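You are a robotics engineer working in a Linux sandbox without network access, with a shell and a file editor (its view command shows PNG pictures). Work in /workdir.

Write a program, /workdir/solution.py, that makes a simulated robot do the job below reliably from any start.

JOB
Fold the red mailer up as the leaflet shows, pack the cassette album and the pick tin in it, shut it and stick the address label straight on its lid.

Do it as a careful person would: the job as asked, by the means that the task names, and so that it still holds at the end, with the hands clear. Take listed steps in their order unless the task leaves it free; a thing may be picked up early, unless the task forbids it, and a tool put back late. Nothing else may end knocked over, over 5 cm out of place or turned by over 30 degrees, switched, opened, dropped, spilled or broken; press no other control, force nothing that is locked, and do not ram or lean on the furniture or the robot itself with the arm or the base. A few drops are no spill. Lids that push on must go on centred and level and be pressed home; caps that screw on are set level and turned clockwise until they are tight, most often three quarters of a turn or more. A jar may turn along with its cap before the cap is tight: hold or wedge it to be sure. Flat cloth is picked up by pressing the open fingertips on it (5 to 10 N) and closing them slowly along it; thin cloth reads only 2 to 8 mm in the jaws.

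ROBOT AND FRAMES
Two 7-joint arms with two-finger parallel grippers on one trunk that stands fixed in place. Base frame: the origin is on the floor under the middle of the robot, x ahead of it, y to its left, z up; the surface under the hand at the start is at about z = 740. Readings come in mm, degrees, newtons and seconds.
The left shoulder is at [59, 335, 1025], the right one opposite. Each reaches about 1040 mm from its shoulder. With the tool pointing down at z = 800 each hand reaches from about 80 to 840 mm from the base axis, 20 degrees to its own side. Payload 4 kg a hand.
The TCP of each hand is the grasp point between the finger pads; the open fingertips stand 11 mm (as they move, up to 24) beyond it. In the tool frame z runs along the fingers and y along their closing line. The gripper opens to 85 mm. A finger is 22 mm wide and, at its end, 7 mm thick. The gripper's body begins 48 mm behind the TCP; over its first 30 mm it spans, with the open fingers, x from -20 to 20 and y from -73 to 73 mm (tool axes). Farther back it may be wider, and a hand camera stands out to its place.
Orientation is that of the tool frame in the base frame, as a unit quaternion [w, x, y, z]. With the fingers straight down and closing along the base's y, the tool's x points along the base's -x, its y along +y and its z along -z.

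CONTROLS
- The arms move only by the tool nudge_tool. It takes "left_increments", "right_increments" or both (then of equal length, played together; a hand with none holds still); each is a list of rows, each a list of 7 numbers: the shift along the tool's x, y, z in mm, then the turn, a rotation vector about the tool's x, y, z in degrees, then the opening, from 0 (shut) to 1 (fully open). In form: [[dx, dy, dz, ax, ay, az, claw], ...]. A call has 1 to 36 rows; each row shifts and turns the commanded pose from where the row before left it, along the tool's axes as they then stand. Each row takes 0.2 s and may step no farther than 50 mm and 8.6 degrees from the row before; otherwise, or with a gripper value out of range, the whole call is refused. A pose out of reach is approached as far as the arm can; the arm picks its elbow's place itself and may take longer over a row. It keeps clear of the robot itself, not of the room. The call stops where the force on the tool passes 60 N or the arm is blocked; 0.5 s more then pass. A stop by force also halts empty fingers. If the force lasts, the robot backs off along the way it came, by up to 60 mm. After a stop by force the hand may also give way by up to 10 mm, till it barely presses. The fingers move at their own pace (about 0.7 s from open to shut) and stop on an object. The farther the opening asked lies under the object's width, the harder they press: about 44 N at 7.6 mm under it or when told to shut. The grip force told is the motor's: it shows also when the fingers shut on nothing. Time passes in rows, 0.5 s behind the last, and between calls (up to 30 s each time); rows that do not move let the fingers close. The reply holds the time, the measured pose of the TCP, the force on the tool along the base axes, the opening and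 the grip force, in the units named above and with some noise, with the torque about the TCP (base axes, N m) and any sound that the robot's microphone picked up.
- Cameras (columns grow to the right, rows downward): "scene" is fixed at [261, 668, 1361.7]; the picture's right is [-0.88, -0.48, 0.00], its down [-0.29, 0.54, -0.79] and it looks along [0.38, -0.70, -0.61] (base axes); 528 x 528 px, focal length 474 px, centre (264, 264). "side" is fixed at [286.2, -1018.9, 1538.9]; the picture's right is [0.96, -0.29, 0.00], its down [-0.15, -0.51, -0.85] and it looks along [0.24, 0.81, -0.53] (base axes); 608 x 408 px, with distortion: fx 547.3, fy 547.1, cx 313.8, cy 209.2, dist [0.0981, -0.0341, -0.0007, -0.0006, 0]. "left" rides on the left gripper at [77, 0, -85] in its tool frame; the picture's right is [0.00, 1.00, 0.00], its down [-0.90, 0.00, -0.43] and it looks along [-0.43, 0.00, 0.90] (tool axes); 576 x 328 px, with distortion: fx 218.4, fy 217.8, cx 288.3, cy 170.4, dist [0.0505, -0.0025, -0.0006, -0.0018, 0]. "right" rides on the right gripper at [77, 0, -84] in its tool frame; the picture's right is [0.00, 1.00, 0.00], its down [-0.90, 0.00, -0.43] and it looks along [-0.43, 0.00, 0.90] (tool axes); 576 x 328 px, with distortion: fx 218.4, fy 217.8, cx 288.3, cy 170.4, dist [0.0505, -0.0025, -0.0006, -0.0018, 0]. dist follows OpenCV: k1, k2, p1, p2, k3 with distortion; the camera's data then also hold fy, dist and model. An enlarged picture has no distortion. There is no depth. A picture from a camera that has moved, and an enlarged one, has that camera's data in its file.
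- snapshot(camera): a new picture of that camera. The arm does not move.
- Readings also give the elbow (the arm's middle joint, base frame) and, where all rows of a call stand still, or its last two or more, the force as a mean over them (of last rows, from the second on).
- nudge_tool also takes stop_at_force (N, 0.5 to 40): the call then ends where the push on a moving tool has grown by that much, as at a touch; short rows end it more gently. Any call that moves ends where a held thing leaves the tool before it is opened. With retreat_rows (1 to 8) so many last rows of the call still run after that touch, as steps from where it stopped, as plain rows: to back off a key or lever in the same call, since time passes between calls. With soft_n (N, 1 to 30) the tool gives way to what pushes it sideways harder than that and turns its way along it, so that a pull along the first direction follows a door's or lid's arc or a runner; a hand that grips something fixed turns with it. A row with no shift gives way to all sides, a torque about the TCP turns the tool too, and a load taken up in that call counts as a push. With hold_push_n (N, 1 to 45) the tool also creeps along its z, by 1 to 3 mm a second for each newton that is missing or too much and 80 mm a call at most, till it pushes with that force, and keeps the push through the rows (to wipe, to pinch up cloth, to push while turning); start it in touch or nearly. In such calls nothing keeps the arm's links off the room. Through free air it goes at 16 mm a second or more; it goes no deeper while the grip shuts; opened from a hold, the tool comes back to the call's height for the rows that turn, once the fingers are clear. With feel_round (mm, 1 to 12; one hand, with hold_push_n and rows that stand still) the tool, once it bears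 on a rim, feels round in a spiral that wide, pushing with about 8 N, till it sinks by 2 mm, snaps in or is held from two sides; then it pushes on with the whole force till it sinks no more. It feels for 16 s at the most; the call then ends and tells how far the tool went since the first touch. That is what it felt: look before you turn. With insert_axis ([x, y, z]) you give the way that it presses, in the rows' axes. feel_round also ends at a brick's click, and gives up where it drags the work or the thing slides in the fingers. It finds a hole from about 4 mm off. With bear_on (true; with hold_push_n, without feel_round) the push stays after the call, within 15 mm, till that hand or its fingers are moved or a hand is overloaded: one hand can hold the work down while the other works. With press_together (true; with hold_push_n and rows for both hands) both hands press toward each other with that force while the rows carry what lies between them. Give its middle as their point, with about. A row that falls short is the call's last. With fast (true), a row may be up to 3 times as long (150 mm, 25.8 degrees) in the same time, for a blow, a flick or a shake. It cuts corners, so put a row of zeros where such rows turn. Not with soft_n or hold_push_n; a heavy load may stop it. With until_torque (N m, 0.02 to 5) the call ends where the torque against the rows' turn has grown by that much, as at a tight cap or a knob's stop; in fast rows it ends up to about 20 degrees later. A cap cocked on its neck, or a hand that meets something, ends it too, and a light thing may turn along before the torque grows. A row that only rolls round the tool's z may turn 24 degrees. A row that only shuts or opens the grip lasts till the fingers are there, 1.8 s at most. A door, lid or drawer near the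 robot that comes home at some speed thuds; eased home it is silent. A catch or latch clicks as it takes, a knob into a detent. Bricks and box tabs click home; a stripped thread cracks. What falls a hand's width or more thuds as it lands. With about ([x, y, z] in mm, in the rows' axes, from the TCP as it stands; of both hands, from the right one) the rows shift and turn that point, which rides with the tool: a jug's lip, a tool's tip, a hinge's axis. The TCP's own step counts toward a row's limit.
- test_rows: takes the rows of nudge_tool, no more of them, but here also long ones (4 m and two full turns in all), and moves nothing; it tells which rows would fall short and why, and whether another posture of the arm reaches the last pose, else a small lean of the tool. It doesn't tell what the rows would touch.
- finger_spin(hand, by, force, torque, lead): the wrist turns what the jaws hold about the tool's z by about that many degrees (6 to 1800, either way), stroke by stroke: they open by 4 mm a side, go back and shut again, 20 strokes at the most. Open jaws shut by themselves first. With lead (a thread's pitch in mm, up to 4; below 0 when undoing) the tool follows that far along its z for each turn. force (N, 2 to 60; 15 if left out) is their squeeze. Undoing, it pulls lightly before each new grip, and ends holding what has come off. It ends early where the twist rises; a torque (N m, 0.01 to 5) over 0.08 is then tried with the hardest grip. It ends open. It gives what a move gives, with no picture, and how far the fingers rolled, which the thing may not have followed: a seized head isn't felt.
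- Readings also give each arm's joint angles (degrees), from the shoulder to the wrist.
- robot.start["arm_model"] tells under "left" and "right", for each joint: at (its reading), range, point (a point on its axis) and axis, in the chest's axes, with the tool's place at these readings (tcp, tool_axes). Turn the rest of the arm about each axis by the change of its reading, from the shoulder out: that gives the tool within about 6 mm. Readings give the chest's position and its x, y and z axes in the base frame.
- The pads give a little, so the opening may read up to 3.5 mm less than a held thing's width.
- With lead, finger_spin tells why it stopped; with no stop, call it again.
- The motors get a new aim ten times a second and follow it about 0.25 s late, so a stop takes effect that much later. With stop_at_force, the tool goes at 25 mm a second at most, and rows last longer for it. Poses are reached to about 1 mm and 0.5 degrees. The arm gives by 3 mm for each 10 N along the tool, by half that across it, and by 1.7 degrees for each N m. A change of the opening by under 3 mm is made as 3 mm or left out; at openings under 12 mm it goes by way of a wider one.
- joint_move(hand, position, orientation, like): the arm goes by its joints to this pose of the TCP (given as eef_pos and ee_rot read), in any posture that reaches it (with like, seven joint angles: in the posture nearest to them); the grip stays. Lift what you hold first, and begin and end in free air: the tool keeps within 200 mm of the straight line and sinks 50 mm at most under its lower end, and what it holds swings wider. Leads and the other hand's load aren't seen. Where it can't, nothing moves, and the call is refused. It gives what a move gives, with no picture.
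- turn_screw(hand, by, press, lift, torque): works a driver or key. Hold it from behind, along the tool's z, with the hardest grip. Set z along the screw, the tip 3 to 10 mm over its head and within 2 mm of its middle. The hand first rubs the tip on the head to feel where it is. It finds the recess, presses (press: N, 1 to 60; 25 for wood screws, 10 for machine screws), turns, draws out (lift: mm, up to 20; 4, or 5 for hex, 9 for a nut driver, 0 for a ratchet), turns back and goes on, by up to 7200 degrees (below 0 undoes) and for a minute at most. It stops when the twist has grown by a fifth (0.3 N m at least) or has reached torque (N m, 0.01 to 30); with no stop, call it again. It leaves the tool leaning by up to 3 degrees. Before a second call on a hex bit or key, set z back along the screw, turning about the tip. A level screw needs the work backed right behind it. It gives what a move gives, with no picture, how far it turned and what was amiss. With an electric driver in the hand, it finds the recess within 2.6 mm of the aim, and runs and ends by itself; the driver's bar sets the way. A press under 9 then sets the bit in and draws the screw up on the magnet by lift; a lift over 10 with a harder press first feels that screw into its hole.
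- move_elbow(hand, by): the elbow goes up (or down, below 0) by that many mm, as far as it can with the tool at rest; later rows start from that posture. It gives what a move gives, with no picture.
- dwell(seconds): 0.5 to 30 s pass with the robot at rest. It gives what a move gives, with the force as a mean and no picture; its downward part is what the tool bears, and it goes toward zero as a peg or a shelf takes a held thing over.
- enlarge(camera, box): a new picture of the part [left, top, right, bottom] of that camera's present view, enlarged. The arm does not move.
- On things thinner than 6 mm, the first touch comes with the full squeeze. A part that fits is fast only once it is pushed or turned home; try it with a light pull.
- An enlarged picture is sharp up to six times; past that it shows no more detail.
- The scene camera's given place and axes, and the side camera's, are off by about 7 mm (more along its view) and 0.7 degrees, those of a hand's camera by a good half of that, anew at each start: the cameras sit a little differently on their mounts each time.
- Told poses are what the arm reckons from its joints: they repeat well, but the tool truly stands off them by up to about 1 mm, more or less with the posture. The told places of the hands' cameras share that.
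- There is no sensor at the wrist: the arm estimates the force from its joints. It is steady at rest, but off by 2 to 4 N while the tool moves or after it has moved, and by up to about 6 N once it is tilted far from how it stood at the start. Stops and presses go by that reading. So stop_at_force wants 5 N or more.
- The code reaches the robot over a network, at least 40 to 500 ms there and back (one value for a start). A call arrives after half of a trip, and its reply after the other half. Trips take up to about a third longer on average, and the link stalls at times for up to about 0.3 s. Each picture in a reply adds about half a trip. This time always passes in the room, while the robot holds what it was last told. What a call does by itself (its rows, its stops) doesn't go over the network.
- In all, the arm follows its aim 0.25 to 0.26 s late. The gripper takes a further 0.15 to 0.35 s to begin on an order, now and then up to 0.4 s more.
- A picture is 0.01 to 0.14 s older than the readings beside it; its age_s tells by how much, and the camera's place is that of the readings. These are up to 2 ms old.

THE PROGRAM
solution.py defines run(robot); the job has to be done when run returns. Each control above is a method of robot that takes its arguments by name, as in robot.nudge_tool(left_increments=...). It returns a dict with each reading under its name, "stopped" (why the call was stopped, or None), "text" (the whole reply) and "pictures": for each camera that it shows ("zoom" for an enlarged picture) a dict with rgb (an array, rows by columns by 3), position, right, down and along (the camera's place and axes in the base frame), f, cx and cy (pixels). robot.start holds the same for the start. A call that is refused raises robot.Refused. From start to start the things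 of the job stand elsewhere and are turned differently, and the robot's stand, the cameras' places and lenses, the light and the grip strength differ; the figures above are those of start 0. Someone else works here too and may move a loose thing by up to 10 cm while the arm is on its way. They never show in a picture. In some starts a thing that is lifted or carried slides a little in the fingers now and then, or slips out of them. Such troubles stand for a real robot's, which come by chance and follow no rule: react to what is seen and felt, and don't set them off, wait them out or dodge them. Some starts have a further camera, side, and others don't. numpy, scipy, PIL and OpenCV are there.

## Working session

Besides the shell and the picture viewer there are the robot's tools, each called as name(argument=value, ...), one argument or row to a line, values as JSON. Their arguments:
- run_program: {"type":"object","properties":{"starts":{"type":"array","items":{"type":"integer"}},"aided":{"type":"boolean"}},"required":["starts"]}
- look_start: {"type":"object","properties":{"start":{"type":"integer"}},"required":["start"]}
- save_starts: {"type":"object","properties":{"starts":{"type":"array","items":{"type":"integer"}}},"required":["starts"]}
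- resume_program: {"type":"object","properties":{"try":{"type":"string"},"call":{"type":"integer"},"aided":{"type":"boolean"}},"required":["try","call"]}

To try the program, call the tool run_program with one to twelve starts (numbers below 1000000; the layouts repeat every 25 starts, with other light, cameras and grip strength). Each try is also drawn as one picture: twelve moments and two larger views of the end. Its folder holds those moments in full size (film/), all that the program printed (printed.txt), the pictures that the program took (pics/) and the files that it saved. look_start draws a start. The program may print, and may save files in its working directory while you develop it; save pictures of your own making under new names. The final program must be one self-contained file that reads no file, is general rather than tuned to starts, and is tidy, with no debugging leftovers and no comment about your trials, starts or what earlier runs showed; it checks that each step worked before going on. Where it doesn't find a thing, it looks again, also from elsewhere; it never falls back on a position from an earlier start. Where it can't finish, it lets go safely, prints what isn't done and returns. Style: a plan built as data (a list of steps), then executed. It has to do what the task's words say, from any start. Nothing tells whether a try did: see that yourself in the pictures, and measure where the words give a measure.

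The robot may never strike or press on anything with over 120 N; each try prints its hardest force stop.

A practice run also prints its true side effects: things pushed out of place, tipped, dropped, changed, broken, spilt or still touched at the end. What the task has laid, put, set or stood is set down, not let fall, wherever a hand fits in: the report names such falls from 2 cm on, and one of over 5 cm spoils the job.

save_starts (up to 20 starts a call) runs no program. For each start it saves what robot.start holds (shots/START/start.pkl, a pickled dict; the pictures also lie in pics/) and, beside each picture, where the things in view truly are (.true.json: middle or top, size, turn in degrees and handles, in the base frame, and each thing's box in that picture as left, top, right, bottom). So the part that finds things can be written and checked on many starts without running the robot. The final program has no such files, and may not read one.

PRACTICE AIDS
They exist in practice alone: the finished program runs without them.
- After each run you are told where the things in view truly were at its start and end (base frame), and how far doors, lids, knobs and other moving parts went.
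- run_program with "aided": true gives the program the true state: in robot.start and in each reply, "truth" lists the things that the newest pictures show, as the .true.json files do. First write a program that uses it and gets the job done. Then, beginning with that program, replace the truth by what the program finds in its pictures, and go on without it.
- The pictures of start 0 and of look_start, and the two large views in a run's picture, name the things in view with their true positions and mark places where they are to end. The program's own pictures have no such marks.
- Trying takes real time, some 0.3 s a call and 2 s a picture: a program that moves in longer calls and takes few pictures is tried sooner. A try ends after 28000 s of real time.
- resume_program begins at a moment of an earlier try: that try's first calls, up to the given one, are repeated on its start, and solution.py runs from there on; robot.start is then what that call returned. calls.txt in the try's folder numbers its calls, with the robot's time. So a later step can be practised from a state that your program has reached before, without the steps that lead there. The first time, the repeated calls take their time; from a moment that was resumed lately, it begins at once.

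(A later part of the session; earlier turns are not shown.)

```bash
cd /workdir && cat src/b_see.py
```

```text
from a_base import *


# ---------------------------------------------------------------------------------------------
# Shapes of the things
# ---------------------------------------------------------------------------------------------

def mirrored(half):
    return half + [(u, -v) for u, v in half[::-1]]


def mailer_panels():
    """Name: parent, a point on the crease, its axis and the outline, all in the flat blank."""
    panels = {
        'floor': (None, None, None, mirrored([(-54, 88), (54, 88)])),
        'front': ('floor', (-54, 0), Y, mirrored([(-54, 85), (-104, 85), (-104, 10.5), (-96.5, 7.5)])),
        'back': ('floor', (54, 0), -Y, mirrored([(54, 85), (105, 85)])),
        'lid': ('back', (105, 0), -Y, mirrored([(105, 76), (209, 76)])),
        'flap': ('lid', (209, 0), -Y, mirrored([(209, 72), (235, 71.5), (247, 65), (253, 52)])),
    }
    sides = (
        ('front ear', 'front', 85, [(-56, 85), (-56, 129.5), (-60.5, 133.5), (-86, 133.5), (-100, 109), (-102, 85)]),
        ('back ear', 'back', 85, [(57, 85), (57, 129.5), (61.5, 133.5), (86.5, 133.5), (100.5, 109), (102.5, 85)]),
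        ('wing', 'lid', 77, [(106, 76), (113, 89), (122, 99), (133, 107.5), (152, 118), (187.5, 118), (202.5, 76)]),
        ('outer', 'floor', 88.5, [(-55, 88), (-55, 139), (55, 139), (55, 88)]),
        ('ridge', '{} outer', 139.5, [(-50.5, 139), (-50.5, 146), (50.5, 146), (50.5, 139)]),
        ('inner', '{} ridge', 146, [(-50.5, 146), (-47.5, 193.5), (47.5, 193.5), (50.5, 146)]),
    )
    for side, s in SIDE.items():
        for name, parent, crease, outline in sides:
            panels[f'{side} {name}'] = (parent.format(side), (0, s * crease), s * X, [(u, s * v) for u, v in outline])
    return panels


PANELS = mailer_panels()


def fold(angles):
    """Where each panel of the flat blank has gone, with the creases at these angles."""
    frames = {}
    for name, (parent, point, axis, _) in PANELS.items():
        frames[name] = frames[parent] * hinge(vec(*point, 1.5), axis, angles.get(name, 0)) if parent else Frame()
    return frames


def rectangle(length, width, corner=0.0):
    arc = np.radians([0, 30, 60, 90] if corner else [0])
    quarter = [(length / 2 - corner + corner * np.cos(a), width / 2 - corner + corner * np.sin(a)) for a in arc]
    return mirrored(quarter + [(-u, v) for u, v in quarter[::-1]])


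def dotted(outline, spacing=4.0):
    corners = np.array(outline, float)
    points = []
    for a, b in zip(corners, np.roll(corners, -1, 0)):
        n = max(1, int(round(np.linalg.norm(b - a) / spacing)))
        points += [a + (b - a) * k / n for k in range(n)]
    return np.column_stack([points, np.zeros(len(points))])


def place(state):
    return on_table(state['x'], state['y'], state['yaw'])


class Shape:
    """Flat faces of one colour.  A state (a dict of numbers) says where they are."""

    def __init__(self, colour, outlines, frames, thickness=0.0):
        self.colour, self.frames, self.thickness = colour, frames, thickness
        self.loops = [dotted(outline) for outline in outlines]
        self.starts = np.cumsum([0] + [len(loop) for loop in self.loops])
        self.next = np.concatenate([np.roll(np.arange(a, b), -1) for a, b in zip(self.starts, self.starts[1:])])

    def faces(self, state):
        """Points round the faces, and the faces' normals there."""
        frames = self.frames(state)
        return (np.vstack([f(loop) for f, loop in zip(frames, self.loops)]),
                np.repeat([f.axes[:, 2] for f in frames], np.diff(self.starts), 0))

    def pixels(self, faces, view, fix=None):
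        points, normals = faces
        facing = np.sign(np.sum((view.frame.origin - points) * normals, 1, keepdims=True))
        return view.project(points + normals * facing * self.thickness / 2, fix)

    def draw(self, pixels, size, scale=1.0):
        mask = np.zeros(size, np.uint8)
        for loop in np.split(pixels, self.starts[1:-1]):
            loop = loop[np.isfinite(loop[:, 0])]
            if len(loop) > 2:
                cv2.fillPoly(mask, [np.round(((loop + 0.5) * scale - 0.5) * 8).astype(np.int32)], 1, shift=3)
        return mask


def slab(colour, outline, frame, thickness=0.0):
    return Shape(colour, [outline], lambda state: [place(state) * Frame(state.get('z', 0) * Z) * frame], thickness)


MAILER = Shape('red', [panel[3] for panel in PANELS.values()],
               lambda state: [place(state) * f * Frame(1.5 * Z) for f in fold(state).values()], 3.0)
CASSETTE_STANDING = slab('yellow', rectangle(69, 109), Frame(34.5 * Z, rot(Y, -90)), 17.0)
CASSETTE_LYING = slab('yellow', rectangle(69, 109), Frame(17 * Z))
CASSETTE_PACKED = slab('not red', rectangle(69, 109), Frame(17 * Z))
TIN = slab('teal', rectangle(53, 83, 9), Frame(20 * Z))
LABEL_ON_FEEDER = slab('white', rectangle(60, 90), Frame(75.5 * Z))
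LABEL = Shape('white', [rectangle(60, 90)], lambda state: [place(state) * Frame(state['z'] * Z, rot(X, -state['slope']))])


# ---------------------------------------------------------------------------------------------
# Pictures
# ---------------------------------------------------------------------------------------------

class Camera:
    """What is learnt of a camera: how it really sits (shift and turn) and the table's colour in it."""

    def __init__(self, on_hand):
        self.fix = np.zeros(6)
        self.doubt = np.repeat([4.0, 0.5] if on_hand else [8.0, 0.8], 3)
        self.table = None


class View:
    """One picture, free of distortion, and which of its pixels the robot may hide."""

    COARSE = 0.5

    def __init__(self, camera, picture, balls):
        self.camera = camera
        self.focal = vec(picture['f'], picture.get('fy', picture['f']))
        self.centre = vec(picture['cx'], picture['cy']) - 0.5
        axes = np.column_stack([picture[key] for key in ('right', 'down', 'along')])
        self.frame = Frame(picture['position'], Rotation.from_matrix(axes).as_matrix())
        rgb = np.ascontiguousarray(picture['rgb'][..., :3], np.float32)
        self.size = rgb.shape[:2]
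        inside = np.ones(self.size, np.float32)
        if 'dist' in picture:
            matrix = np.array([[self.focal[0], 0, self.centre[0]], [0, self.focal[1], self.centre[1]], [0, 0, 1]])
            rgb, inside = (cv2.undistort(image, matrix, np.array(picture['dist'], float)) for image in (rgb, inside))
        self.rgb = cv2.GaussianBlur(rgb, (0, 0), 0.6) + 3
        self.inside = cv2.erode(inside, np.ones((5, 5)), borderValue=0) > 0.99
        self.hidden = self.covered(balls)
        if camera.table is None:
            camera.table = self.table_colour()
        self.rgb /= camera.table
        self.redness, self.blueness = (np.log(self.rgb[..., k] / self.rgb[..., 1]) for k in (0, 2))
        self.table = (np.hypot(self.redness, self.blueness) < 0.09) & (self.rgb[..., 1] > 0.4)
        self.trusted = self.inside & (self.table | ~self.hidden)
        self.paints = {}

    def project(self, points, fix=None):
        fix = self.camera.fix if fix is None else fix
        seen = (self.frame.local(points) - fix[:3]) @ turned(fix[3:])
        depth = np.where(seen[..., 2:] > 12, seen[..., 2:], np.nan)
        return seen[..., :2] / depth * self.focal + self.centre

    def sample(self, image, pixels):
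        pixels = np.nan_to_num(pixels, nan=-9).astype(np.float32)
        flat = pixels.reshape(len(pixels), -1, 2)
        values = cv2.remap(image.astype(np.float32), flat[..., 0], flat[..., 1], cv2.INTER_LINEAR)
        return values.reshape(pixels.shape[:-1] + image.shape[2:])

    def covered(self, balls):
        rows, columns = np.mgrid[1.5:self.size[0]:4, 1.5:self.size[1]:4]
        rays = np.dstack([(np.dstack([columns, rows]) - self.centre) / self.focal, np.ones_like(rows)])
        centres = self.frame.local(balls[:, :3])
        distance = np.linalg.norm(centres, axis=1)
        radius = balls[:, 3] + 0.015 * distance
        along = rays / np.linalg.norm(rays, axis=2, keepdims=True) @ centres.T
        hit = (along > 0) & (distance ** 2 - along ** 2 < radius ** 2) & (distance > 1.3 * radius)
        return cv2.resize(hit.any(2).astype(np.float32), self.size[::-1]) > 0.1

    def table_colour(self):
        grid = np.dstack([*np.mgrid[560:880:10, -450:450:10], np.full((32, 90), TABLE)])
        pixels = self.project(grid)
        colours = self.sample(self.rgb, pixels)[self.sample(self.inside & ~self.hidden, pixels) > 0.9]
        plain = colours[colours.max(1) < 1.6 * colours.min(1)]
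        if len(plain) < 100:
            raise Failed('the table is not in view')
        return np.median(plain[plain[:, 1] >= np.median(plain[:, 1])], 0)

    def paint(self, colour):
        """The pixels of a colour, a picture that fades evenly at its border, and a coarse map of votes."""
        if colour not in self.paints:
            red, green, blue = self.rgb.transpose(2, 0, 1)
            if colour == 'red':
                mask, level = (self.redness > 0.42) & (self.blueness > -0.25) & (red - green > 0.06), red - green
            elif colour == 'not red':
                mask, level = ~self.paint('red')[0] & (green > 0.3), green
            elif colour == 'teal':
                mask, level = (self.redness < -0.4) & (self.blueness < 0.3) & (green - red > 0.1), green - red
            elif colour == 'yellow':
                mask, level = (self.blueness < -0.33) & (np.abs(self.redness - 0.1) < 0.2) & (green - blue > 0.1), green - blue
            else:
                mask, level = (self.blueness > 0.06) & (np.abs(self.redness) < 0.15) & (blue > 0.95), blue
            if colour not in ('red', 'not red'):
                mask = hulls(mask)
            votes = np.where(mask & self.inside, 1.0, -1.0 * self.trusted).astype(np.float32)
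            self.paints[colour] = mask, level, cv2.resize(votes, None, fx=self.COARSE, fy=self.COARSE,
                                                          interpolation=cv2.INTER_AREA)
        return self.paints[colour]


def hulls(mask):
    """Fills out the blobs of a mask over the print on them."""
    mask = cv2.morphologyEx(mask.astype(np.uint8), cv2.MORPH_OPEN, np.ones((2, 2), np.uint8))
    mask = cv2.morphologyEx(mask, cv2.MORPH_CLOSE, np.ones((5, 5), np.uint8))
    for contour in cv2.findContours(mask, cv2.RETR_EXTERNAL, cv2.CHAIN_APPROX_SIMPLE)[0]:
        cv2.fillConvexPoly(mask, cv2.convexHull(contour), 1)
    return mask > 0


# ---------------------------------------------------------------------------------------------
# Fitting shapes to pictures
# ---------------------------------------------------------------------------------------------

def agreement(shape, state, views):
    """Coarse pixels of the shape's colour inside its outline, less those of other colours."""
    faces, total = shape.faces(state), 0.0
    for view in views:
        votes = view.paint(shape.colour)[2]
        total += float(np.sum(votes * shape.draw(shape.pixels(faces, view), votes.shape, view.COARSE)))
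    return total


def climb(shape, state, views, doubts, sizes=(1.0, 0.5, 0.25)):
    """Changes one number after the other, within about its doubt, while the agreement grows."""
    start, state = state, dict(state)

    def merit(trial):
        return agreement(shape, trial, views) - 6 * sum(((trial[k] - start[k]) / d) ** 2 for k, d in doubts.items())

    best = merit(state)
    for size in sizes:
        for _ in range(4):
            before = best
            for key, doubt in doubts.items():
                for step in (size * doubt, -size * doubt):
                    trial = {**state, key: state[key] + step}
                    score = merit(trial)
                    if score > best:
                        best, state = score, trial
                        break
            if best == before:
                break
    return state


def border(shape, faces, view, reach):
    """Compares a shape's outline with a picture.

    Returns the outline's points that should be seen, their outward directions, and how many
    pixels farther out the colour really ends (nan where it does not within reach).
    """
    pixels = shape.pixels(faces, view)
    drawn = shape.draw(pixels, view.size)
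    along = pixels[shape.next] - pixels
    with np.errstate(invalid='ignore', divide='ignore'):
        normal = along[:, ::-1] * [1, -1] / np.linalg.norm(along, axis=1, keepdims=True)
    middle = pixels + along / 2
    beside = view.sample(drawn, middle[:, None] + normal[:, None] * vec(-3.5, -2, 2, 3.5)[:, None])
    balance = beside[:, :2].mean(1) - beside[:, 2:].mean(1)
    normal *= np.sign(balance)[:, None]
    index = np.flatnonzero((np.abs(balance) > 0.9) & (view.sample(view.trusted, middle + 3 * normal) > 0.9))
    if not len(index):
        return index, np.zeros((0, 2)), np.zeros(0)
    offsets = np.arange(-reach - 3, reach + 4)
    line = middle[index, None] + normal[index, None] * offsets[:, None]
    mask, level, _ = view.paint(shape.colour)
    painted, trusted = view.sample(mask, line) > 0.5, view.sample(view.trusted, line) > 0.5
    ends = painted[:, 1:-5] & painted[:, 2:-4] & ~painted[:, 3:-3] & ~painted[:, 4:-2] & trusted[:, 5:-1]
    nearest = np.argmin(np.where(ends, np.abs(offsets[2:-4] + 0.5), 1e9), 1)
    rows = np.arange(len(index))
    profile = view.sample(level, line)[rows[:, None], nearest[:, None] + np.arange(6)]
    high, low = profile[:, :3].max(1, keepdims=True), profile[:, 3:].min(1, keepdims=True)
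    share = np.clip((profile - low) / np.maximum(high - low, 1e-3), 0, 1)
    falling = np.maximum.accumulate(share[:, ::-1], 1)[:, ::-1]
    miss = offsets[nearest] - 0.5 + falling.sum(1)
    return index, normal[index], np.where(ends[rows, nearest], miss, np.nan)


class Fit(namedtuple('Fit', 'state spread match count')):
    """A state, how unsure its numbers are, the share of the outline that fits, and its length."""

    @property
    def good(self):
        return self.match > 0.65 and self.count > 30

    @property
    def merit(self):
        return self.match ** 3 * self.count


def refine(shape, state, views, doubts, expected=None, calibrate=False, reaches=(10, 8, 6, 4, 3, 3)):
    """Lays a shape's outline on the border of its colour; may also find how the cameras really sit."""
    state, expected, keys = dict(state), expected or state, list(doubts)
    cameras = list({id(view.camera): view.camera for view in views}.values()) if calibrate else []
    prior = np.concatenate([[doubts[k] for k in keys]] + [camera.doubt for camera in cameras]) ** -2.0
    for reach in reaches:
        faces = shape.faces(state)
        nudged = [shape.faces({**state, key: state[key] + 0.1}) for key in keys]
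        away = np.concatenate([[state[k] - expected[k] for k in keys]] + [camera.fix for camera in cameras])
        normal, pull, misses = np.diag(prior), -prior * away, []
        for view in views:
            index, outward, miss = border(shape, faces, view, reach)
            misses.append(miss)
            moved = [shape.pixels(f, view) for f in nudged]
            base = shape.pixels(faces, view)
            for camera in cameras:
                moved += [shape.pixels(faces, view, camera.fix + 0.1 * e) if camera is view.camera else base
                          for e in np.eye(6)]
            change = (np.array(moved) - base) / 0.1
            slope = np.nan_to_num(np.sum((change[:, index] + change[:, shape.next[index]]) / 2 * outward, 2).T)
            miss = np.nan_to_num(miss, nan=1e3)
            weight = 0.25 * np.maximum(0, 1 - (miss / (reach + 0.5)) ** 2) ** 2 / (1 + (miss / (reach / 3)) ** 2)
            normal = normal + slope.T @ (slope * weight[:, None])
            pull = pull + slope.T @ (weight * miss)
        step = np.linalg.solve(normal, pull)
        for key, change in zip(keys, step):
            state[key] += change
        for camera, change in zip(cameras, step[len(keys):].reshape(-1, 6)):
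            camera.fix = camera.fix + change
    misses = np.nan_to_num(np.concatenate(misses), nan=9)
    spread = dict(zip(keys, np.sqrt(np.diag(np.linalg.inv(normal)))))
    return Fit(state, spread, float(np.mean(np.abs(misses) < 2)) if len(misses) else 0.0, len(misses))


def track(shape, expected, views, doubts):
    """Finds a shape near where it is expected."""
    return refine(shape, climb(shape, expected, views, doubts), views, doubts, expected)


def search(shape, known, views, turns, doubts):
    """Finds a shape anywhere on the table."""
    xs, ys = np.mgrid[400:1000:5, -650:650:5].astype(float)
    points = shape.faces({**known, 'x': 0, 'y': 0, 'yaw': 0})[0]
    middle, size = points.mean(0), np.ptp(points, axis=0)
    grid = np.dstack([xs, ys, np.full_like(xs, middle[2])])
    votes = 0
    for view in views:
        pixels = view.project(grid)
        mask = view.paint(shape.colour)[0]
        votes = votes + view.sample(np.where(mask, 1.0, -1.0 * view.trusted), pixels)
    blur = max(1.5, size[:2].min() / 20)
    votes = np.subtract(*(cv2.GaussianBlur(np.maximum(votes, 0), (0, 0), k * blur) for k in (1, 3)))
    wide = {'x': size.max() / 10, 'y': size.max() / 10, 'yaw': 10}
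    fits = []
    for _ in range(6):
        peak = np.unravel_index(np.argmax(votes), votes.shape)
        if fits and votes[peak] < 0.02:
            break
        guesses = [{**known, **dict(zip('xy', grid[peak] - rot(Z, yaw) @ middle)), 'yaw': yaw} for yaw in turns]
        for guess in sorted(guesses, key=lambda guess: -agreement(shape, guess, views))[:2]:
            fits.append(refine(shape, climb(shape, guess, views, wide), views, {**wide, **doubts}))
        votes[np.hypot(xs - xs[peak], ys - ys[peak]) < size.max() * 0.6] = 0
    return max(fits, key=lambda fit: fit.merit)


def table_edge(views):
    """The x of the table's near edge, as a line over y: its slope and its x at y = 0."""
    xs, ys = np.mgrid[400:640:1, -400:400:8].astype(float)
    found = []
    for view in views:
        pixels = view.project(np.dstack([xs, ys, np.full_like(xs, TABLE)]))
        table = view.sample(view.table, pixels) > 0.5
        free = view.sample(view.trusted & ~view.paint('red')[0], pixels) > 0.9
        level = view.sample(view.rgb[..., 2], pixels)
        for j in range(xs.shape[1]):
            runs = np.convolve(table[:, j], np.ones(25), 'valid') == 25
            i = int(np.argmax(runs))
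            if runs[i] and i > 12 and free[i - 12:i + 12, j].all() and level[i - 8, j] < 0.8 * level[i + 6, j]:
                profile = level[i - 8:i + 7, j]
                share = np.clip((profile - profile[:6].min()) / (profile[-1] - profile[:6].min()), 0, 1)
                found.append((ys[0, j], xs[i + 6, 0] + 0.5 - share.sum()))
    if len(found) < 20:
        raise Failed("the table's edge is not in view")
    y, x = np.array(found).T
    line = vec(0, np.median(x))
    for limit in (12, 5, 2.5):
        near = np.abs(x - np.polyval(line, y)) < limit
        line = np.polyfit(y[near], x[near], 1)
    return line
```

```bash
cd /workdir && cat src/c_job.py src/d_fold.py
```

```text
from b_see import *


# ---------------------------------------------------------------------------------------------
# What is known, and how it is kept up to date
# ---------------------------------------------------------------------------------------------

def block(frame, depth, width, height):
    """Points that fill a block standing on a frame."""
    spans = ((-depth / 2, depth / 2), (-width / 2, width / 2), (0, height))
    return frame(np.stack(np.meshgrid(*[np.linspace(a, b, int((b - a) / 9) + 2) for a, b in spans]), -1).reshape(-1, 3))


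def mailer_points(state):
    loops = np.split(MAILER.faces(state)[0], MAILER.starts[1:-1])
    return np.vstack([loop.mean(0) + (loop - loop.mean(0)) * k for loop in loops for k in (1, 0.65, 0.3)])


Thing = namedtuple('Thing', 'hand shapes doubts')
THINGS = {
    'cassette': Thing('left', (CASSETTE_STANDING, CASSETTE_LYING), {}),
    'tin': Thing('left', (TIN,), {}),
    'label': Thing('right', (LABEL_ON_FEEDER,), {'z': 3}),
}
BULK = {CASSETTE_STANDING: (0, 17, 109, 69), CASSETTE_LYING: (0, 69, 109, 17), TIN: (0, 53, 83, 20),
        LABEL_ON_FEEDER: (53, 122, 120, 76)}
OVERVIEWS = ((15, 5, 0), (35, 10, 90), (10, 20, -45))
MAILER_VIEWS = ((30, 25, 0), (45, 0, 45), (15, 35, 0), (40, 15, -30))


class Job:
    """The robot, its cameras and what is known of the things."""

    def __init__(self, robot):
        self.rig = Rig(robot)
        self.cameras = {name: Camera(name in SIDE) for name in robot.start['pictures']}
        self.mailer = {}
        self.things = {}
        self.edge = None
        self.label_heading = None

    @property
    def box(self):
        return place(self.mailer)

    def edge_at(self, y):
        return float(np.polyval(self.edge, y))

    def edge_u(self):
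        """Where the table ends under the mailer."""
        return self.edge_at(self.mailer['y']) - self.mailer['x']

    def obstacles(self, but=()):
        return [block(place(state) * Frame(BULK[shape][0] * X), *BULK[shape][1:])
                for name, (shape, state) in self.things.items() if name not in but]

    def room(self, hand, but=()):
        mailer = [mailer_points(self.mailer)] if self.mailer else []
        return Room(self.obstacles(but) + mailer, self.rig.balls(OTHER[hand]))

    # Moving

    def move(self, paths, frame=None, **options):
        """Moves the hands along paths that are given in a frame, the mailer's if none is named."""
        frame = frame or self.box
        stopped = self.rig.move({hand: [frame * pose for pose in path] for hand, path in paths.items()}, **options)
        if stopped:
            raise Failed(stopped)

    def go(self, hand, path, frame=None, **options):
        self.move({hand: path}, frame, **options)

    def feel(self, hand, path, **options):
        """Moves along a path, in the base frame, as far as a touch.  Returns whether there was one."""
        return bool(self.rig.move({hand: path}, stop_at_force=9, **options))

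    def carry(self, hand, path, **options):
        """Carries a thing along a path in the base frame.  Returns whether it got to the end."""
        return not self.rig.move({hand: path}, carrying=True, **options)

    def grip(self, hand, gap):
        self.go(hand, [self.rig.told[hand].jaws(gap)], Frame())

    def pinch(self, hand, what, thinnest, thickest):
        """Shuts the fingers on card.  They halt at a firm touch, so card that stood askew takes another go."""
        for _ in range(3):
            self.grip(hand, 0)
            if self.rig.gap(hand) < thickest:
                break
            self.grip(hand, self.rig.gap(hand) + 8)
        if not thinnest < self.rig.gap(hand) < thickest:
            raise Failed(f'the {what} is not in the fingers')

    def reach(self, hand, path, frame=None):
        """Brings a free hand to the start of a path, clear of the things, in a posture that suits the path."""
        rig, room = self.rig, self.room(hand)
        path = [(frame or self.box) * pose for pose in path]
        route = room.route(rig.told[hand], path[0])
        ease = rig.ease(hand, route + path)[0]
        if ease < 15:
            home = rig.home(hand, path[0].axes)
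            postures, onward = rig.arms[hand].postures(home), room.route(home, path[0])
            eases = rig.ease(hand, onward + path, postures) if len(postures) else [ease]
            if max(eases) > ease + 3:
                best = np.argmax(eases - np.abs(postures - rig.joints(hand)).max(1) / 40)
                rig.move({hand: room.route(rig.told[hand], rig.home(hand, rig.told[hand].axes))[1:]})
                rig.swing(hand, home, postures[best])
                route = onward
        self.go(hand, route[1:] + path[:1], Frame())

    def easiest(self, hand, paths):
        """Of some paths in the base frame, the key of the first one that an arm follows with ease."""
        def ease(key):
            postures = self.rig.arms[hand].postures(paths[key][0])
            return min(9, max(self.rig.ease(hand, paths[key], postures))) if len(postures) else -99

        return max(paths, key=ease)

    def park(self, hand):
        self.reach(hand, [self.rig.home(hand, gap=85)], Frame())

    # Looking

    def see(self, camera):
        picture = self.rig.robot.snapshot(camera=camera)['pictures'][camera]
        return View(self.cameras[camera], picture, np.vstack([self.rig.balls(hand) for hand in SIDE]))

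    def look(self, hand, point, distance, axes):
        """A picture of a point, from as near to that distance as there is room for."""
        room = self.room(hand)
        poses = [watching(point, axes, distance + more) for more in (0, 30, 60, 100)]
        self.reach(hand, [max(poses, key=lambda pose: min(30, room.clearance(hand_balls(pose))))], Frame())
        return self.see(hand)

    def measure(self, hands, doubts=None, slack=5.0):
        """Finds the mailer anew, and the angles of the creases that are in doubt."""
        doubts = {'x': slack, 'y': slack, 'yaw': slack / 2, **(doubts or {})}
        spots = [(hand, angles) for angles in MAILER_VIEWS for hand in hands]
        for pair in zip(spots[::2], spots[1::2]):
            views = [self.look(hand, self.box((30, 0, 30)), 330, lean(hand, *angles)) for hand, angles in pair]
            fit = track(MAILER, self.mailer, views, doubts)
            if not fit.good:
                rough = search(MAILER, self.mailer, views, range(-60, 61, 15), doubts)
                fit = max(fit, track(MAILER, rough.state, views, doubts), key=lambda f: f.match)
            if fit.good:
                self.mailer = fit.state
                return fit
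        raise Failed('the mailer is not seen as it should be')

    def is_still_there(self, hand, shape, state):
        """A last look at a thing, from where the hand is."""
        fit = track(shape, state, [self.see(hand)], {'x': 2, 'y': 2, 'yaw': 1})
        return fit.match > 0.4 and fit.count > 20 and all(abs(fit.state[key] - state[key]) < 7 for key in ('x', 'y', 'yaw'))

    def find(self, name, views=()):
        """Looks closely at a thing; where it is not, searches the table for it."""
        hand, shapes, doubts = THINGS[name]
        for spot in ((700, 280), (620, 100), (780, 350), (600, 420), None):
            if views:
                fits = {shape: search(shape, dict.fromkeys(doubts, 0), views, range(-75, 90, 30), doubts) for shape in shapes}
                shape = max(fits, key=lambda shape: fits[shape].merit)
                self.things[name] = shape, fits[shape].state
            shape, state = self.things[name]
            state = {**state, 'yaw': wrap(state['yaw'], 180)}
            middle = shape.faces(state)[0].mean(0)
            facing = rot(Z, np.clip(state['yaw'], -30, 30))
            views = [self.look(hand, middle, 260, facing @ lean(hand, *angles)) for angles in ((-5, 25, 0), (25, 20, 0))]
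            fit = track(shape, state, views, {'x': 10, 'y': 10, 'yaw': 8, **doubts})
            if fit.good:
                self.things[name] = shape, {**fit.state, 'yaw': wrap(fit.state['yaw'], 180)}
                return self.things[name]
            if spot:
                views.append(self.look(hand, vec(spot[0], SIDE[hand] * spot[1], TABLE), 420, lean(hand, 10, 15)))
        del self.things[name]
        raise Failed(f'the {name} is not to be found')


def survey(job):
    """Finds the blank and, by its known outline, how the cameras really sit; then the other things."""
    job.mailer, job.things = {}, {}
    job.move({hand: [job.rig.home(hand, gap=85)] for hand in SIDE}, Frame())
    for camera in job.cameras.values():
        camera.fix = np.zeros(6)
    views = [job.see(name) for name in job.cameras]
    state = search(MAILER, dict.fromkeys(PANELS, 0.0), views, range(-60, 61, 15), {}).state
    for hand in SIDE:
        views += [job.look(hand, place(state)((60, 0, 0)), 410, lean(hand, *angles)) for angles in OVERVIEWS]
        job.park(hand)
    doubts = {'x': 20, 'y': 20, 'yaw': 5}
    job.mailer = refine(MAILER, state, views, doubts, calibrate=True, reaches=(12, 8, 6, 4, 3, 3, 2, 2)).state
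    near = [view for view in views if view.camera in (job.cameras['left'], job.cameras['right'])]
    if not all(refine(MAILER, job.mailer, [view], {'x': 0.1}, reaches=(3,)).good for view in near[2:]):
        raise Failed('the blank is not seen alike in all pictures')
    job.edge = table_edge(near)
    for name in THINGS:
        job.find(name, views)
from c_job import *


# ---------------------------------------------------------------------------------------------
# Folding.  Paths are given in the mailer's frame.  A crease springs back by about two fifths,
# so it is bent well past where it is to stay and held there for a while.
# ---------------------------------------------------------------------------------------------

OVERHANG = 11.0
ROCK = 38.0


def on_panel(name, u, v, angles):
    """A point of the blank's underside, and the way to push there to fold it on."""
    frame = fold(angles)[name]
    return frame((u, v, 0)), frame.axes[:, 2]


def pushing(axes, name, u, v, angles):
    return touching(axes, *on_panel(name, u, v, angles))


def on_floor(axes, u, v):
    return touching(axes, vec(u, v, 3), -Z)


def work_spot(job):
    """A place at the table's edge where the blank and the hands have room."""
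    swept = [sweep(path).reshape(-1, 4) for path in (fork_path(-OVERHANG), clamp_path(), *map(ears_path, SIDE),
                                                     *(sum(side_path(hand, -OVERHANG), []) for hand in SIDE))]
    blank = mailer_points({'x': 0, 'y': 0, 'yaw': 0}) - TABLE * Z
    balls = np.vstack(swept + [np.column_stack([blank, np.full(len(blank), 2)])])
    room = Room(job.obstacles())
    spots = [vec(job.edge_at(y) + OVERHANG, y, 0) for y in range(-130, 131, 10)]
    return max(spots, key=lambda spot: min(30, room.clearance(balls + [*spot[:2], TABLE, 0])) - abs(spot[1]) / 15)


def drag_route(job, goal):
    """Places (x, y, yaw) by which the flat blank gets to a goal without pushing anything."""
    start = vec(job.mailer['x'], job.mailer['y'], job.mailer['yaw'])
    room = Room(job.obstacles())
    blank = mailer_points({'x': 0, 'y': 0, 'yaw': 0})[::2] - TABLE * Z

    def route(share):
        via = start + (goal - start) * share
        return [a + (b - a) * t for a, b in ((start, via), (via, goal)) for t in np.linspace(0.125, 1, 8)]

    def crowding(spots):
        return sum(max(0, 20 - room.tree.query(on_table(*spot)(blank))[0].min()) ** 2 for spot in spots)

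    return min((route(vec(a, b, c)) for a in (0.5, 1, 0.2) for b in (0.5, 0, 1) for c in (0.5, 0, 1)), key=crowding)


def drag_blank(job):
    """Slides the blank, under two fingers, till its front wall hangs over the table's edge."""
    goal = work_spot(job)
    fingers = {hand: on_floor(lean(hand, 32), 10, SIDE[hand] * 50) for hand in SIDE}
    for _ in range(4):
        job.measure(SIDE)
        before = job.mailer
        if np.all(np.abs(goal - [before['x'], before['y'], before['yaw']]) < [4.5, 6, 1.5]):
            return
        for hand, pose in fingers.items():
            job.reach(hand, [pose.backed(110).opened(85), pose])
        if not track(MAILER, before, [job.see(hand) for hand in SIDE], {'x': 2, 'y': 2, 'yaw': 1}).good:
            continue
        job.move({hand: [pose.backed(60), pose.moved(0, 0, 12), pose.moved(0, 0, 12)] for hand, pose in fingers.items()}, mm=15)
        job.move({hand: [pose.moved(0, 0, -8)] for hand, pose in fingers.items()}, mm=4)
        route = [on_table(*spot) for spot in drag_route(job, goal)]
        job.move({hand: [frame * pose.moved(0, 0, -8) for frame in route] for hand, pose in fingers.items()}, Frame(), mm=5, deg=1.5)
        job.mailer = {**before, **dict(zip(('x', 'y', 'yaw'), goal))}
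        job.move({hand: [pose.moved(0, 0, 12)] for hand, pose in fingers.items()}, mm=5)
        job.move({hand: [pose.backed(100)] for hand, pose in fingers.items()})
    raise Failed("the blank does not come to the table's edge")


def raise_front_wall(job):
    """One hand pins the floor; the other hooks under the front wall and bends it far over."""
    axes = lean('right', 0, 25)
    pin = on_floor(lean('left', 35), 15, 20)

    def wall(angle):
        if angle < 65:
            return Pose(on_panel('front', -104, -18, {'front': angle})[0] + axes @ vec(11, 0, 18), axes)
        return pushing(axes, 'front', -89, -18, {'front': angle})

    under = [Pose(vec(-125, -18, z), axes) for z in (90, -22)]
    bend = [wall(angle) for angle in range(0, 161, 10)]
    job.reach('left', [pin.backed(80), pin])
    job.reach('right', under + bend)
    job.go('left', [pin.moved(0, 0, 12)])
    job.go('left', [pin.moved(0, 0, -14)], mm=4)
    job.go('right', under[1:])
    job.go('right', bend, mm=8)
    job.rig.wait(25)
    job.go('right', [wall(angle) for angle in range(130, 49, -20)] + [Pose(vec(-110, -40, 90), axes)])
    job.go('left', [pin.moved(0, 2, 12)], mm=6)
    job.go('left', [pin.backed(100)])
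    job.mailer.update({'front': 87, 'left front ear': -16, 'right front ear': -16, 'x': job.mailer['x'] + 4})
    job.measure(SIDE, {'front': 15, 'left front ear': 8, 'right front ear': 8})
    if job.mailer['front'] < 70:
        raise Failed('the front wall does not stay up')


def rocked(edge_u, angle):
    """The mailer tipped over the table's edge."""
    return hinge(vec(edge_u + 4, 0, 0), -Y, angle)


def fork(edge_u, rock, back, gap, out=0.0):
    """The left hand's fingers either side of the lid's left wing."""
    angles = {'back': back, 'lid': -8 * min(1, back / 45), 'left wing': np.interp(back, [45, 140], [15, -8])}
    return rocked(edge_u, rock) * fold(angles)['left wing'] * Pose(vec(170, 92 + out, 1.5), aim(-Y, X), gap)


def fork_path(edge_u):
    lowered = [fork(edge_u, ROCK * (1 - t), 50 * t, 6) for t in np.linspace(0, 1, 9)]
    return ([fork(edge_u, ROCK, 0, 60, 60).moved(0, 0, 40), fork(edge_u, ROCK, 0, 60, 60), fork(edge_u, ROCK, 0, 60)]
            + lowered + [fork(edge_u, 0, back, 6) for back in range(55, 111, 5)])


def clamp_path():
    """The left hand comes astride the back wall's left end, shuts on it and bears down.

    It holds the wall a little short of upright, so that the inner wall can pass the lid's wing.
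    """
    pose = Pose(vec(54, 72, 13), lean('left', 62, 0, 90))
    path = ([pose.moved(6, 100, 60).opened(60), pose.moved(6, 85, 6).opened(60), pose.moved(6, 0, 6).opened(60)]
            + [pose.moved(gap / 7 - 3, 0, 3).opened(gap) for gap in (45, 35, 25, 15, 8, 0, 0, 0)] + [pose.moved(-4, 0, -8)])
    return [fold({'back': -6})['back'] * pose for pose in path]


def raise_back_wall(job):
    """The right hand tips the lid off the table and pins the floor; the left hand leads the lid up."""
    edge = job.edge_u()

    def pressing(rock, u, forward, height=0.0):
        axes = lean('right', 0, forward)
        return Pose(rocked(edge, rock)((u, 0, 3)) - 11 * axes[:, 0] + height * Z, axes)

    tipping = [pressing(rock, -45, rock + 3) for rock in np.linspace(0, ROCK, 6)]
    lowering = [pressing(ROCK * (1 - t), 2, ROCK - 8 * t) for t in np.linspace(0, 1, 9)]
    lead = fork_path(edge)
    job.reach('left', lead)
    job.reach('right', [tipping[0].moved(0, 0, 80)] + tipping + lowering)
    job.go('right', [tipping[0].moved(0, 0, 5)], mm=20)
    job.go('right', tipping, mm=3, deg=3)
    job.go('left', lead[1:3], mm=15)
    job.go('left', [lead[2].opened(gap) for gap in (45, 30, 15, 8, 2, 2, 2)])
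    if job.rig.gap('left') < 2.4:
        raise Failed("the lid's wing is not in the fingers")
    job.go('right', [tipping[-1].backed(15), lowering[0].moved(0, 0, 12), lowering[0].moved(0, 0, 1)], mm=10)
    job.move({'left': lead[3:12], 'right': lowering + [lowering[-1].moved(0, 0, -12)]}, mm=4, deg=4)
    job.go('left', lead[12:] + [lead[-1].opened(1)] * 4, mm=15, deg=5)
    job.rig.wait(25)
    job.go('left', [fork(edge, 0, back, 6) for back in range(105, 59, -5)], mm=15, deg=5)
    job.go('left', [fork(edge, 0, 60, gap) for gap in (15, 30, 45)] + [fork(edge, 0, 60, 45, 80)], mm=15)
    job.mailer.update({'back': 60, 'left wing': 4, 'x': job.mailer['x'] - 2})
    job.measure(['left'], {'front': 4, 'back': 10, 'lid': 5, 'left wing': 6})
    if job.mailer['back'] < 50:
        raise Failed('the back wall does not stay up')


def clamp_back_wall(job):
    """The left hand takes over from the right one, and holds the back wall upright too."""
    path = clamp_path()
    job.reach('left', path)
    job.go('left', path[1:3], mm=15)
    job.go('left', path[3:], mm=4)
    if not 2 < job.rig.gap('left') < 6:
        raise Failed('the back wall is not in the fingers')
    pin = job.rig.told['right']
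    job.go('right', [pin.moved(0, 0, 16)], Frame(), mm=5)
    job.go('right', [pin.moved(-10, 0, 80), pin.moved(-50, -40, 130)], Frame())
    job.mailer.update({'back': 85, 'lid': 0})
    job.measure(['right'], {'front': 4, 'back': 3, 'lid': 4})


def ear(hand, end, wall, angle):
    axes, u = (lean(hand, 50, 10), 70) if end == 'back' else (lean(hand, 44), -70)
    return pushing(axes, f'{hand} {end} ear', u, SIDE[hand] * 117, {end: wall, f'{hand} {end} ear': angle})


def ears_path(hand):
    return [ear(hand, end, 87, angle) for end in ('front', 'back') for angle in (-30, 30, 90)]


def fold_ears(job, hand):
    """Bends both ears of one side far in, one after the other."""
    s, axes = SIDE[hand], lean(hand, 46)
    ways_in = {'front': [(-110, 135, 80), (-110, 120, 30)], 'back': [(-30, 165, 30), (95, 165, 30)]}
    job.reach(hand, [Pose(vec(-110, s * 135, 80), axes)] + ears_path(hand))
    for end, way in ways_in.items():
        wall = np.clip(job.mailer[end] - 3 * (end == 'front'), 75, 90)
        job.go(hand, [Pose(vec(u, s * v, z), axes) for u, v, z in way])
        job.go(hand, [ear(hand, end, wall, angle) for angle in np.linspace(job.mailer[f'{hand} {end} ear'] - 25, 162, 17)], mm=10)
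        job.rig.wait(10)
        job.go(hand, [ear(hand, end, wall, angle) for angle in range(130, 49, -20)])
        job.mailer[f'{hand} {end} ear'] = 92
    job.go(hand, [Pose(vec(20, s * 170, 80), axes)])
    job.measure([hand], {'front': 4, f'{hand} front ear': 12, f'{hand} back ear': 12})


def square_front_wall(job):
    """Pushes the front wall quite upright, so that its ear lies low."""
    axes = lean('right', 0, 25)
    path = [Pose(vec(-100, -40, 90), axes)] + [pushing(axes, 'front', -89, -30, {'front': a}) for a in (55, 70, 80, 90, 94)]
    job.reach('right', path)
    job.go('right', path[1:2])
    job.go('right', path[2:], mm=5)
    job.go('right', path[1::-1])
    job.mailer['front'] = 90


def rolling(hand, outer, rolled, out, gap=None, u=-10.0, turn=0.0, at=34.0):
    """The inner finger on the inner wall, which is rolled over so far; without a gap, the other backs the outer wall."""
    s = SIDE[hand]
    axes = rot(Z, s * turn) @ lean(hand, out)
    inward = -s * axes[:, 1]
    angles = {f'{hand} outer': outer, f'{hand} ridge': 0.52 * rolled, f'{hand} inner': 0.48 * rolled}
    if outer + rolled < 90 - out:
        finger = on_panel(f'{hand} inner', u, s * 196, angles)[0] + 20 * axes[:, 2] - 13 * inward
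    else:
        point, normal = on_panel(f'{hand} inner', u, s * (146 + at), angles)
        outline = np.array([[0, 0, 0], [0, -s * 7, 0], [0, -s * 13, -6.5]]) @ axes.T
        finger = point - normal * max(outline @ normal)
    if gap is None:
        point, normal = on_panel(f'{hand} outer', u, s * 120, angles)
        gap = (finger - point) @ normal / (inward @ normal)
    return Pose(finger - inward * gap / 2, axes, gap)


def astride(hand, gap, z, outer=90.0):
    """Fingers either side of a side wall, the outer one at its outer face."""
    return Pose(vec(-10, SIDE[hand] * (outer - max(gap, 9.5) / 2), z), lean(hand), gap)


def side_path(hand, edge_u):
    """The way under the side panel's tip, its lifting, and the rolling of the inner wall."""
    lift = []
    for angle in range(0, 66, 5):
        early = 1 - np.clip((angle - 15) / 40, 0, 1)
        lift.append(rolling(hand, angle, 0.92 * angle, 38, 40, -10 + (edge_u - 6) * early, 15 * early, 30))
    way_in = [lift[0].moved(-10, SIDE[hand] * 45, 110), lift[0].moved(-10, SIDE[hand] * 45, -5), lift[0].moved(0, 0, -5)]
    roll = [rolling(hand, *stage) for stage in ((72, 70, 38, 44), (80, 80, 38, 44), (87, 90, 38, 44), (88, 105, 32),
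                                                (88, 120, 24), (88, 135, 16), (89, 150, 9))]
    return way_in, lift, roll


def fold_side(job, hand):
    """Lifts the outer wall, rolls the inner wall over the ears and presses its tabs home."""
    way_in, lift, roll = side_path(hand, job.edge_u())
    down = [astride(hand, 30, 20), astride(hand, 33, 12), astride(hand, 33, 6)]
    job.reach(hand, way_in + lift + roll + down)
    job.go(hand, way_in[1:])
    job.go(hand, lift, mm=8)
    job.go(hand, roll, mm=5, deg=3)
    job.go(hand, down, mm=3, deg=3)
    job.rig.heard = ''
    job.go(hand, [astride(hand, gap, 6) for gap in (28, 24, 20, 16, 12, 7, 3, 0, 0, 0)])
    ridge = Pose(vec(-10, SIDE[hand] * 82, 54), lean(hand))
    job.go(hand, [astride(hand, 14, 6), astride(hand, 20, 6), astride(hand, 24, 6, 93), astride(hand, 24, 70, 93)]
           + [ridge.moved(0, 0, 16)] * 3)
    job.go(hand, [ridge.moved(0, 0, -14)], mm=3)
    job.go(hand, [ridge.moved(0, 0, 4)], mm=6)
    job.go(hand, [ridge.moved(0, 0, 50)])
    job.mailer.update({f'{hand} {panel}': 90 for panel in ('front ear', 'back ear', 'outer', 'ridge', 'inner')})
    if 'click' not in job.rig.heard:
        raise Failed(f'the {hand} tabs did not click')
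    job.measure([hand], {'front': 3, 'back': 3, 'lid': 4})


def hold_wall(job, hand):
    """Pinches a finished side wall and bears down on it."""
    above = Pose(vec(-10, SIDE[hand] * 85.2, 85), lean(hand), 30)
    wall = above.moved(0, 0, -60)
    job.reach(hand, [above, wall])
    job.go(hand, [wall], mm=15)
    job.go(hand, [wall.opened(gap) for gap in (20, 14, 8, 0, 0, 0)] + [wall.opened(0).moved(0, 0, -4)])
    if not 6 < job.rig.gap(hand) < 13:
        raise Failed(f'the {hand} wall is not in the fingers')


def change_hands(job):
    """The right hand takes over the holding from the left one."""
    hold_wall(job, 'right')
    clamp = job.rig.told['left'].moved(0, 0, 5)
    job.go('left', [clamp.opened(gap) for gap in (0, 10, 20, 30, 30)], Frame())
    loose = Pose(vec(54, 72, 21), lean('left', 62, 0, 90), 30)
    job.go('left', [loose, loose.moved(0, 85, 0), loose.moved(0, 110, 72)], mm=15)
    job.measure(['left'], {'front': 4, 'back': 8, 'lid': 4})
```

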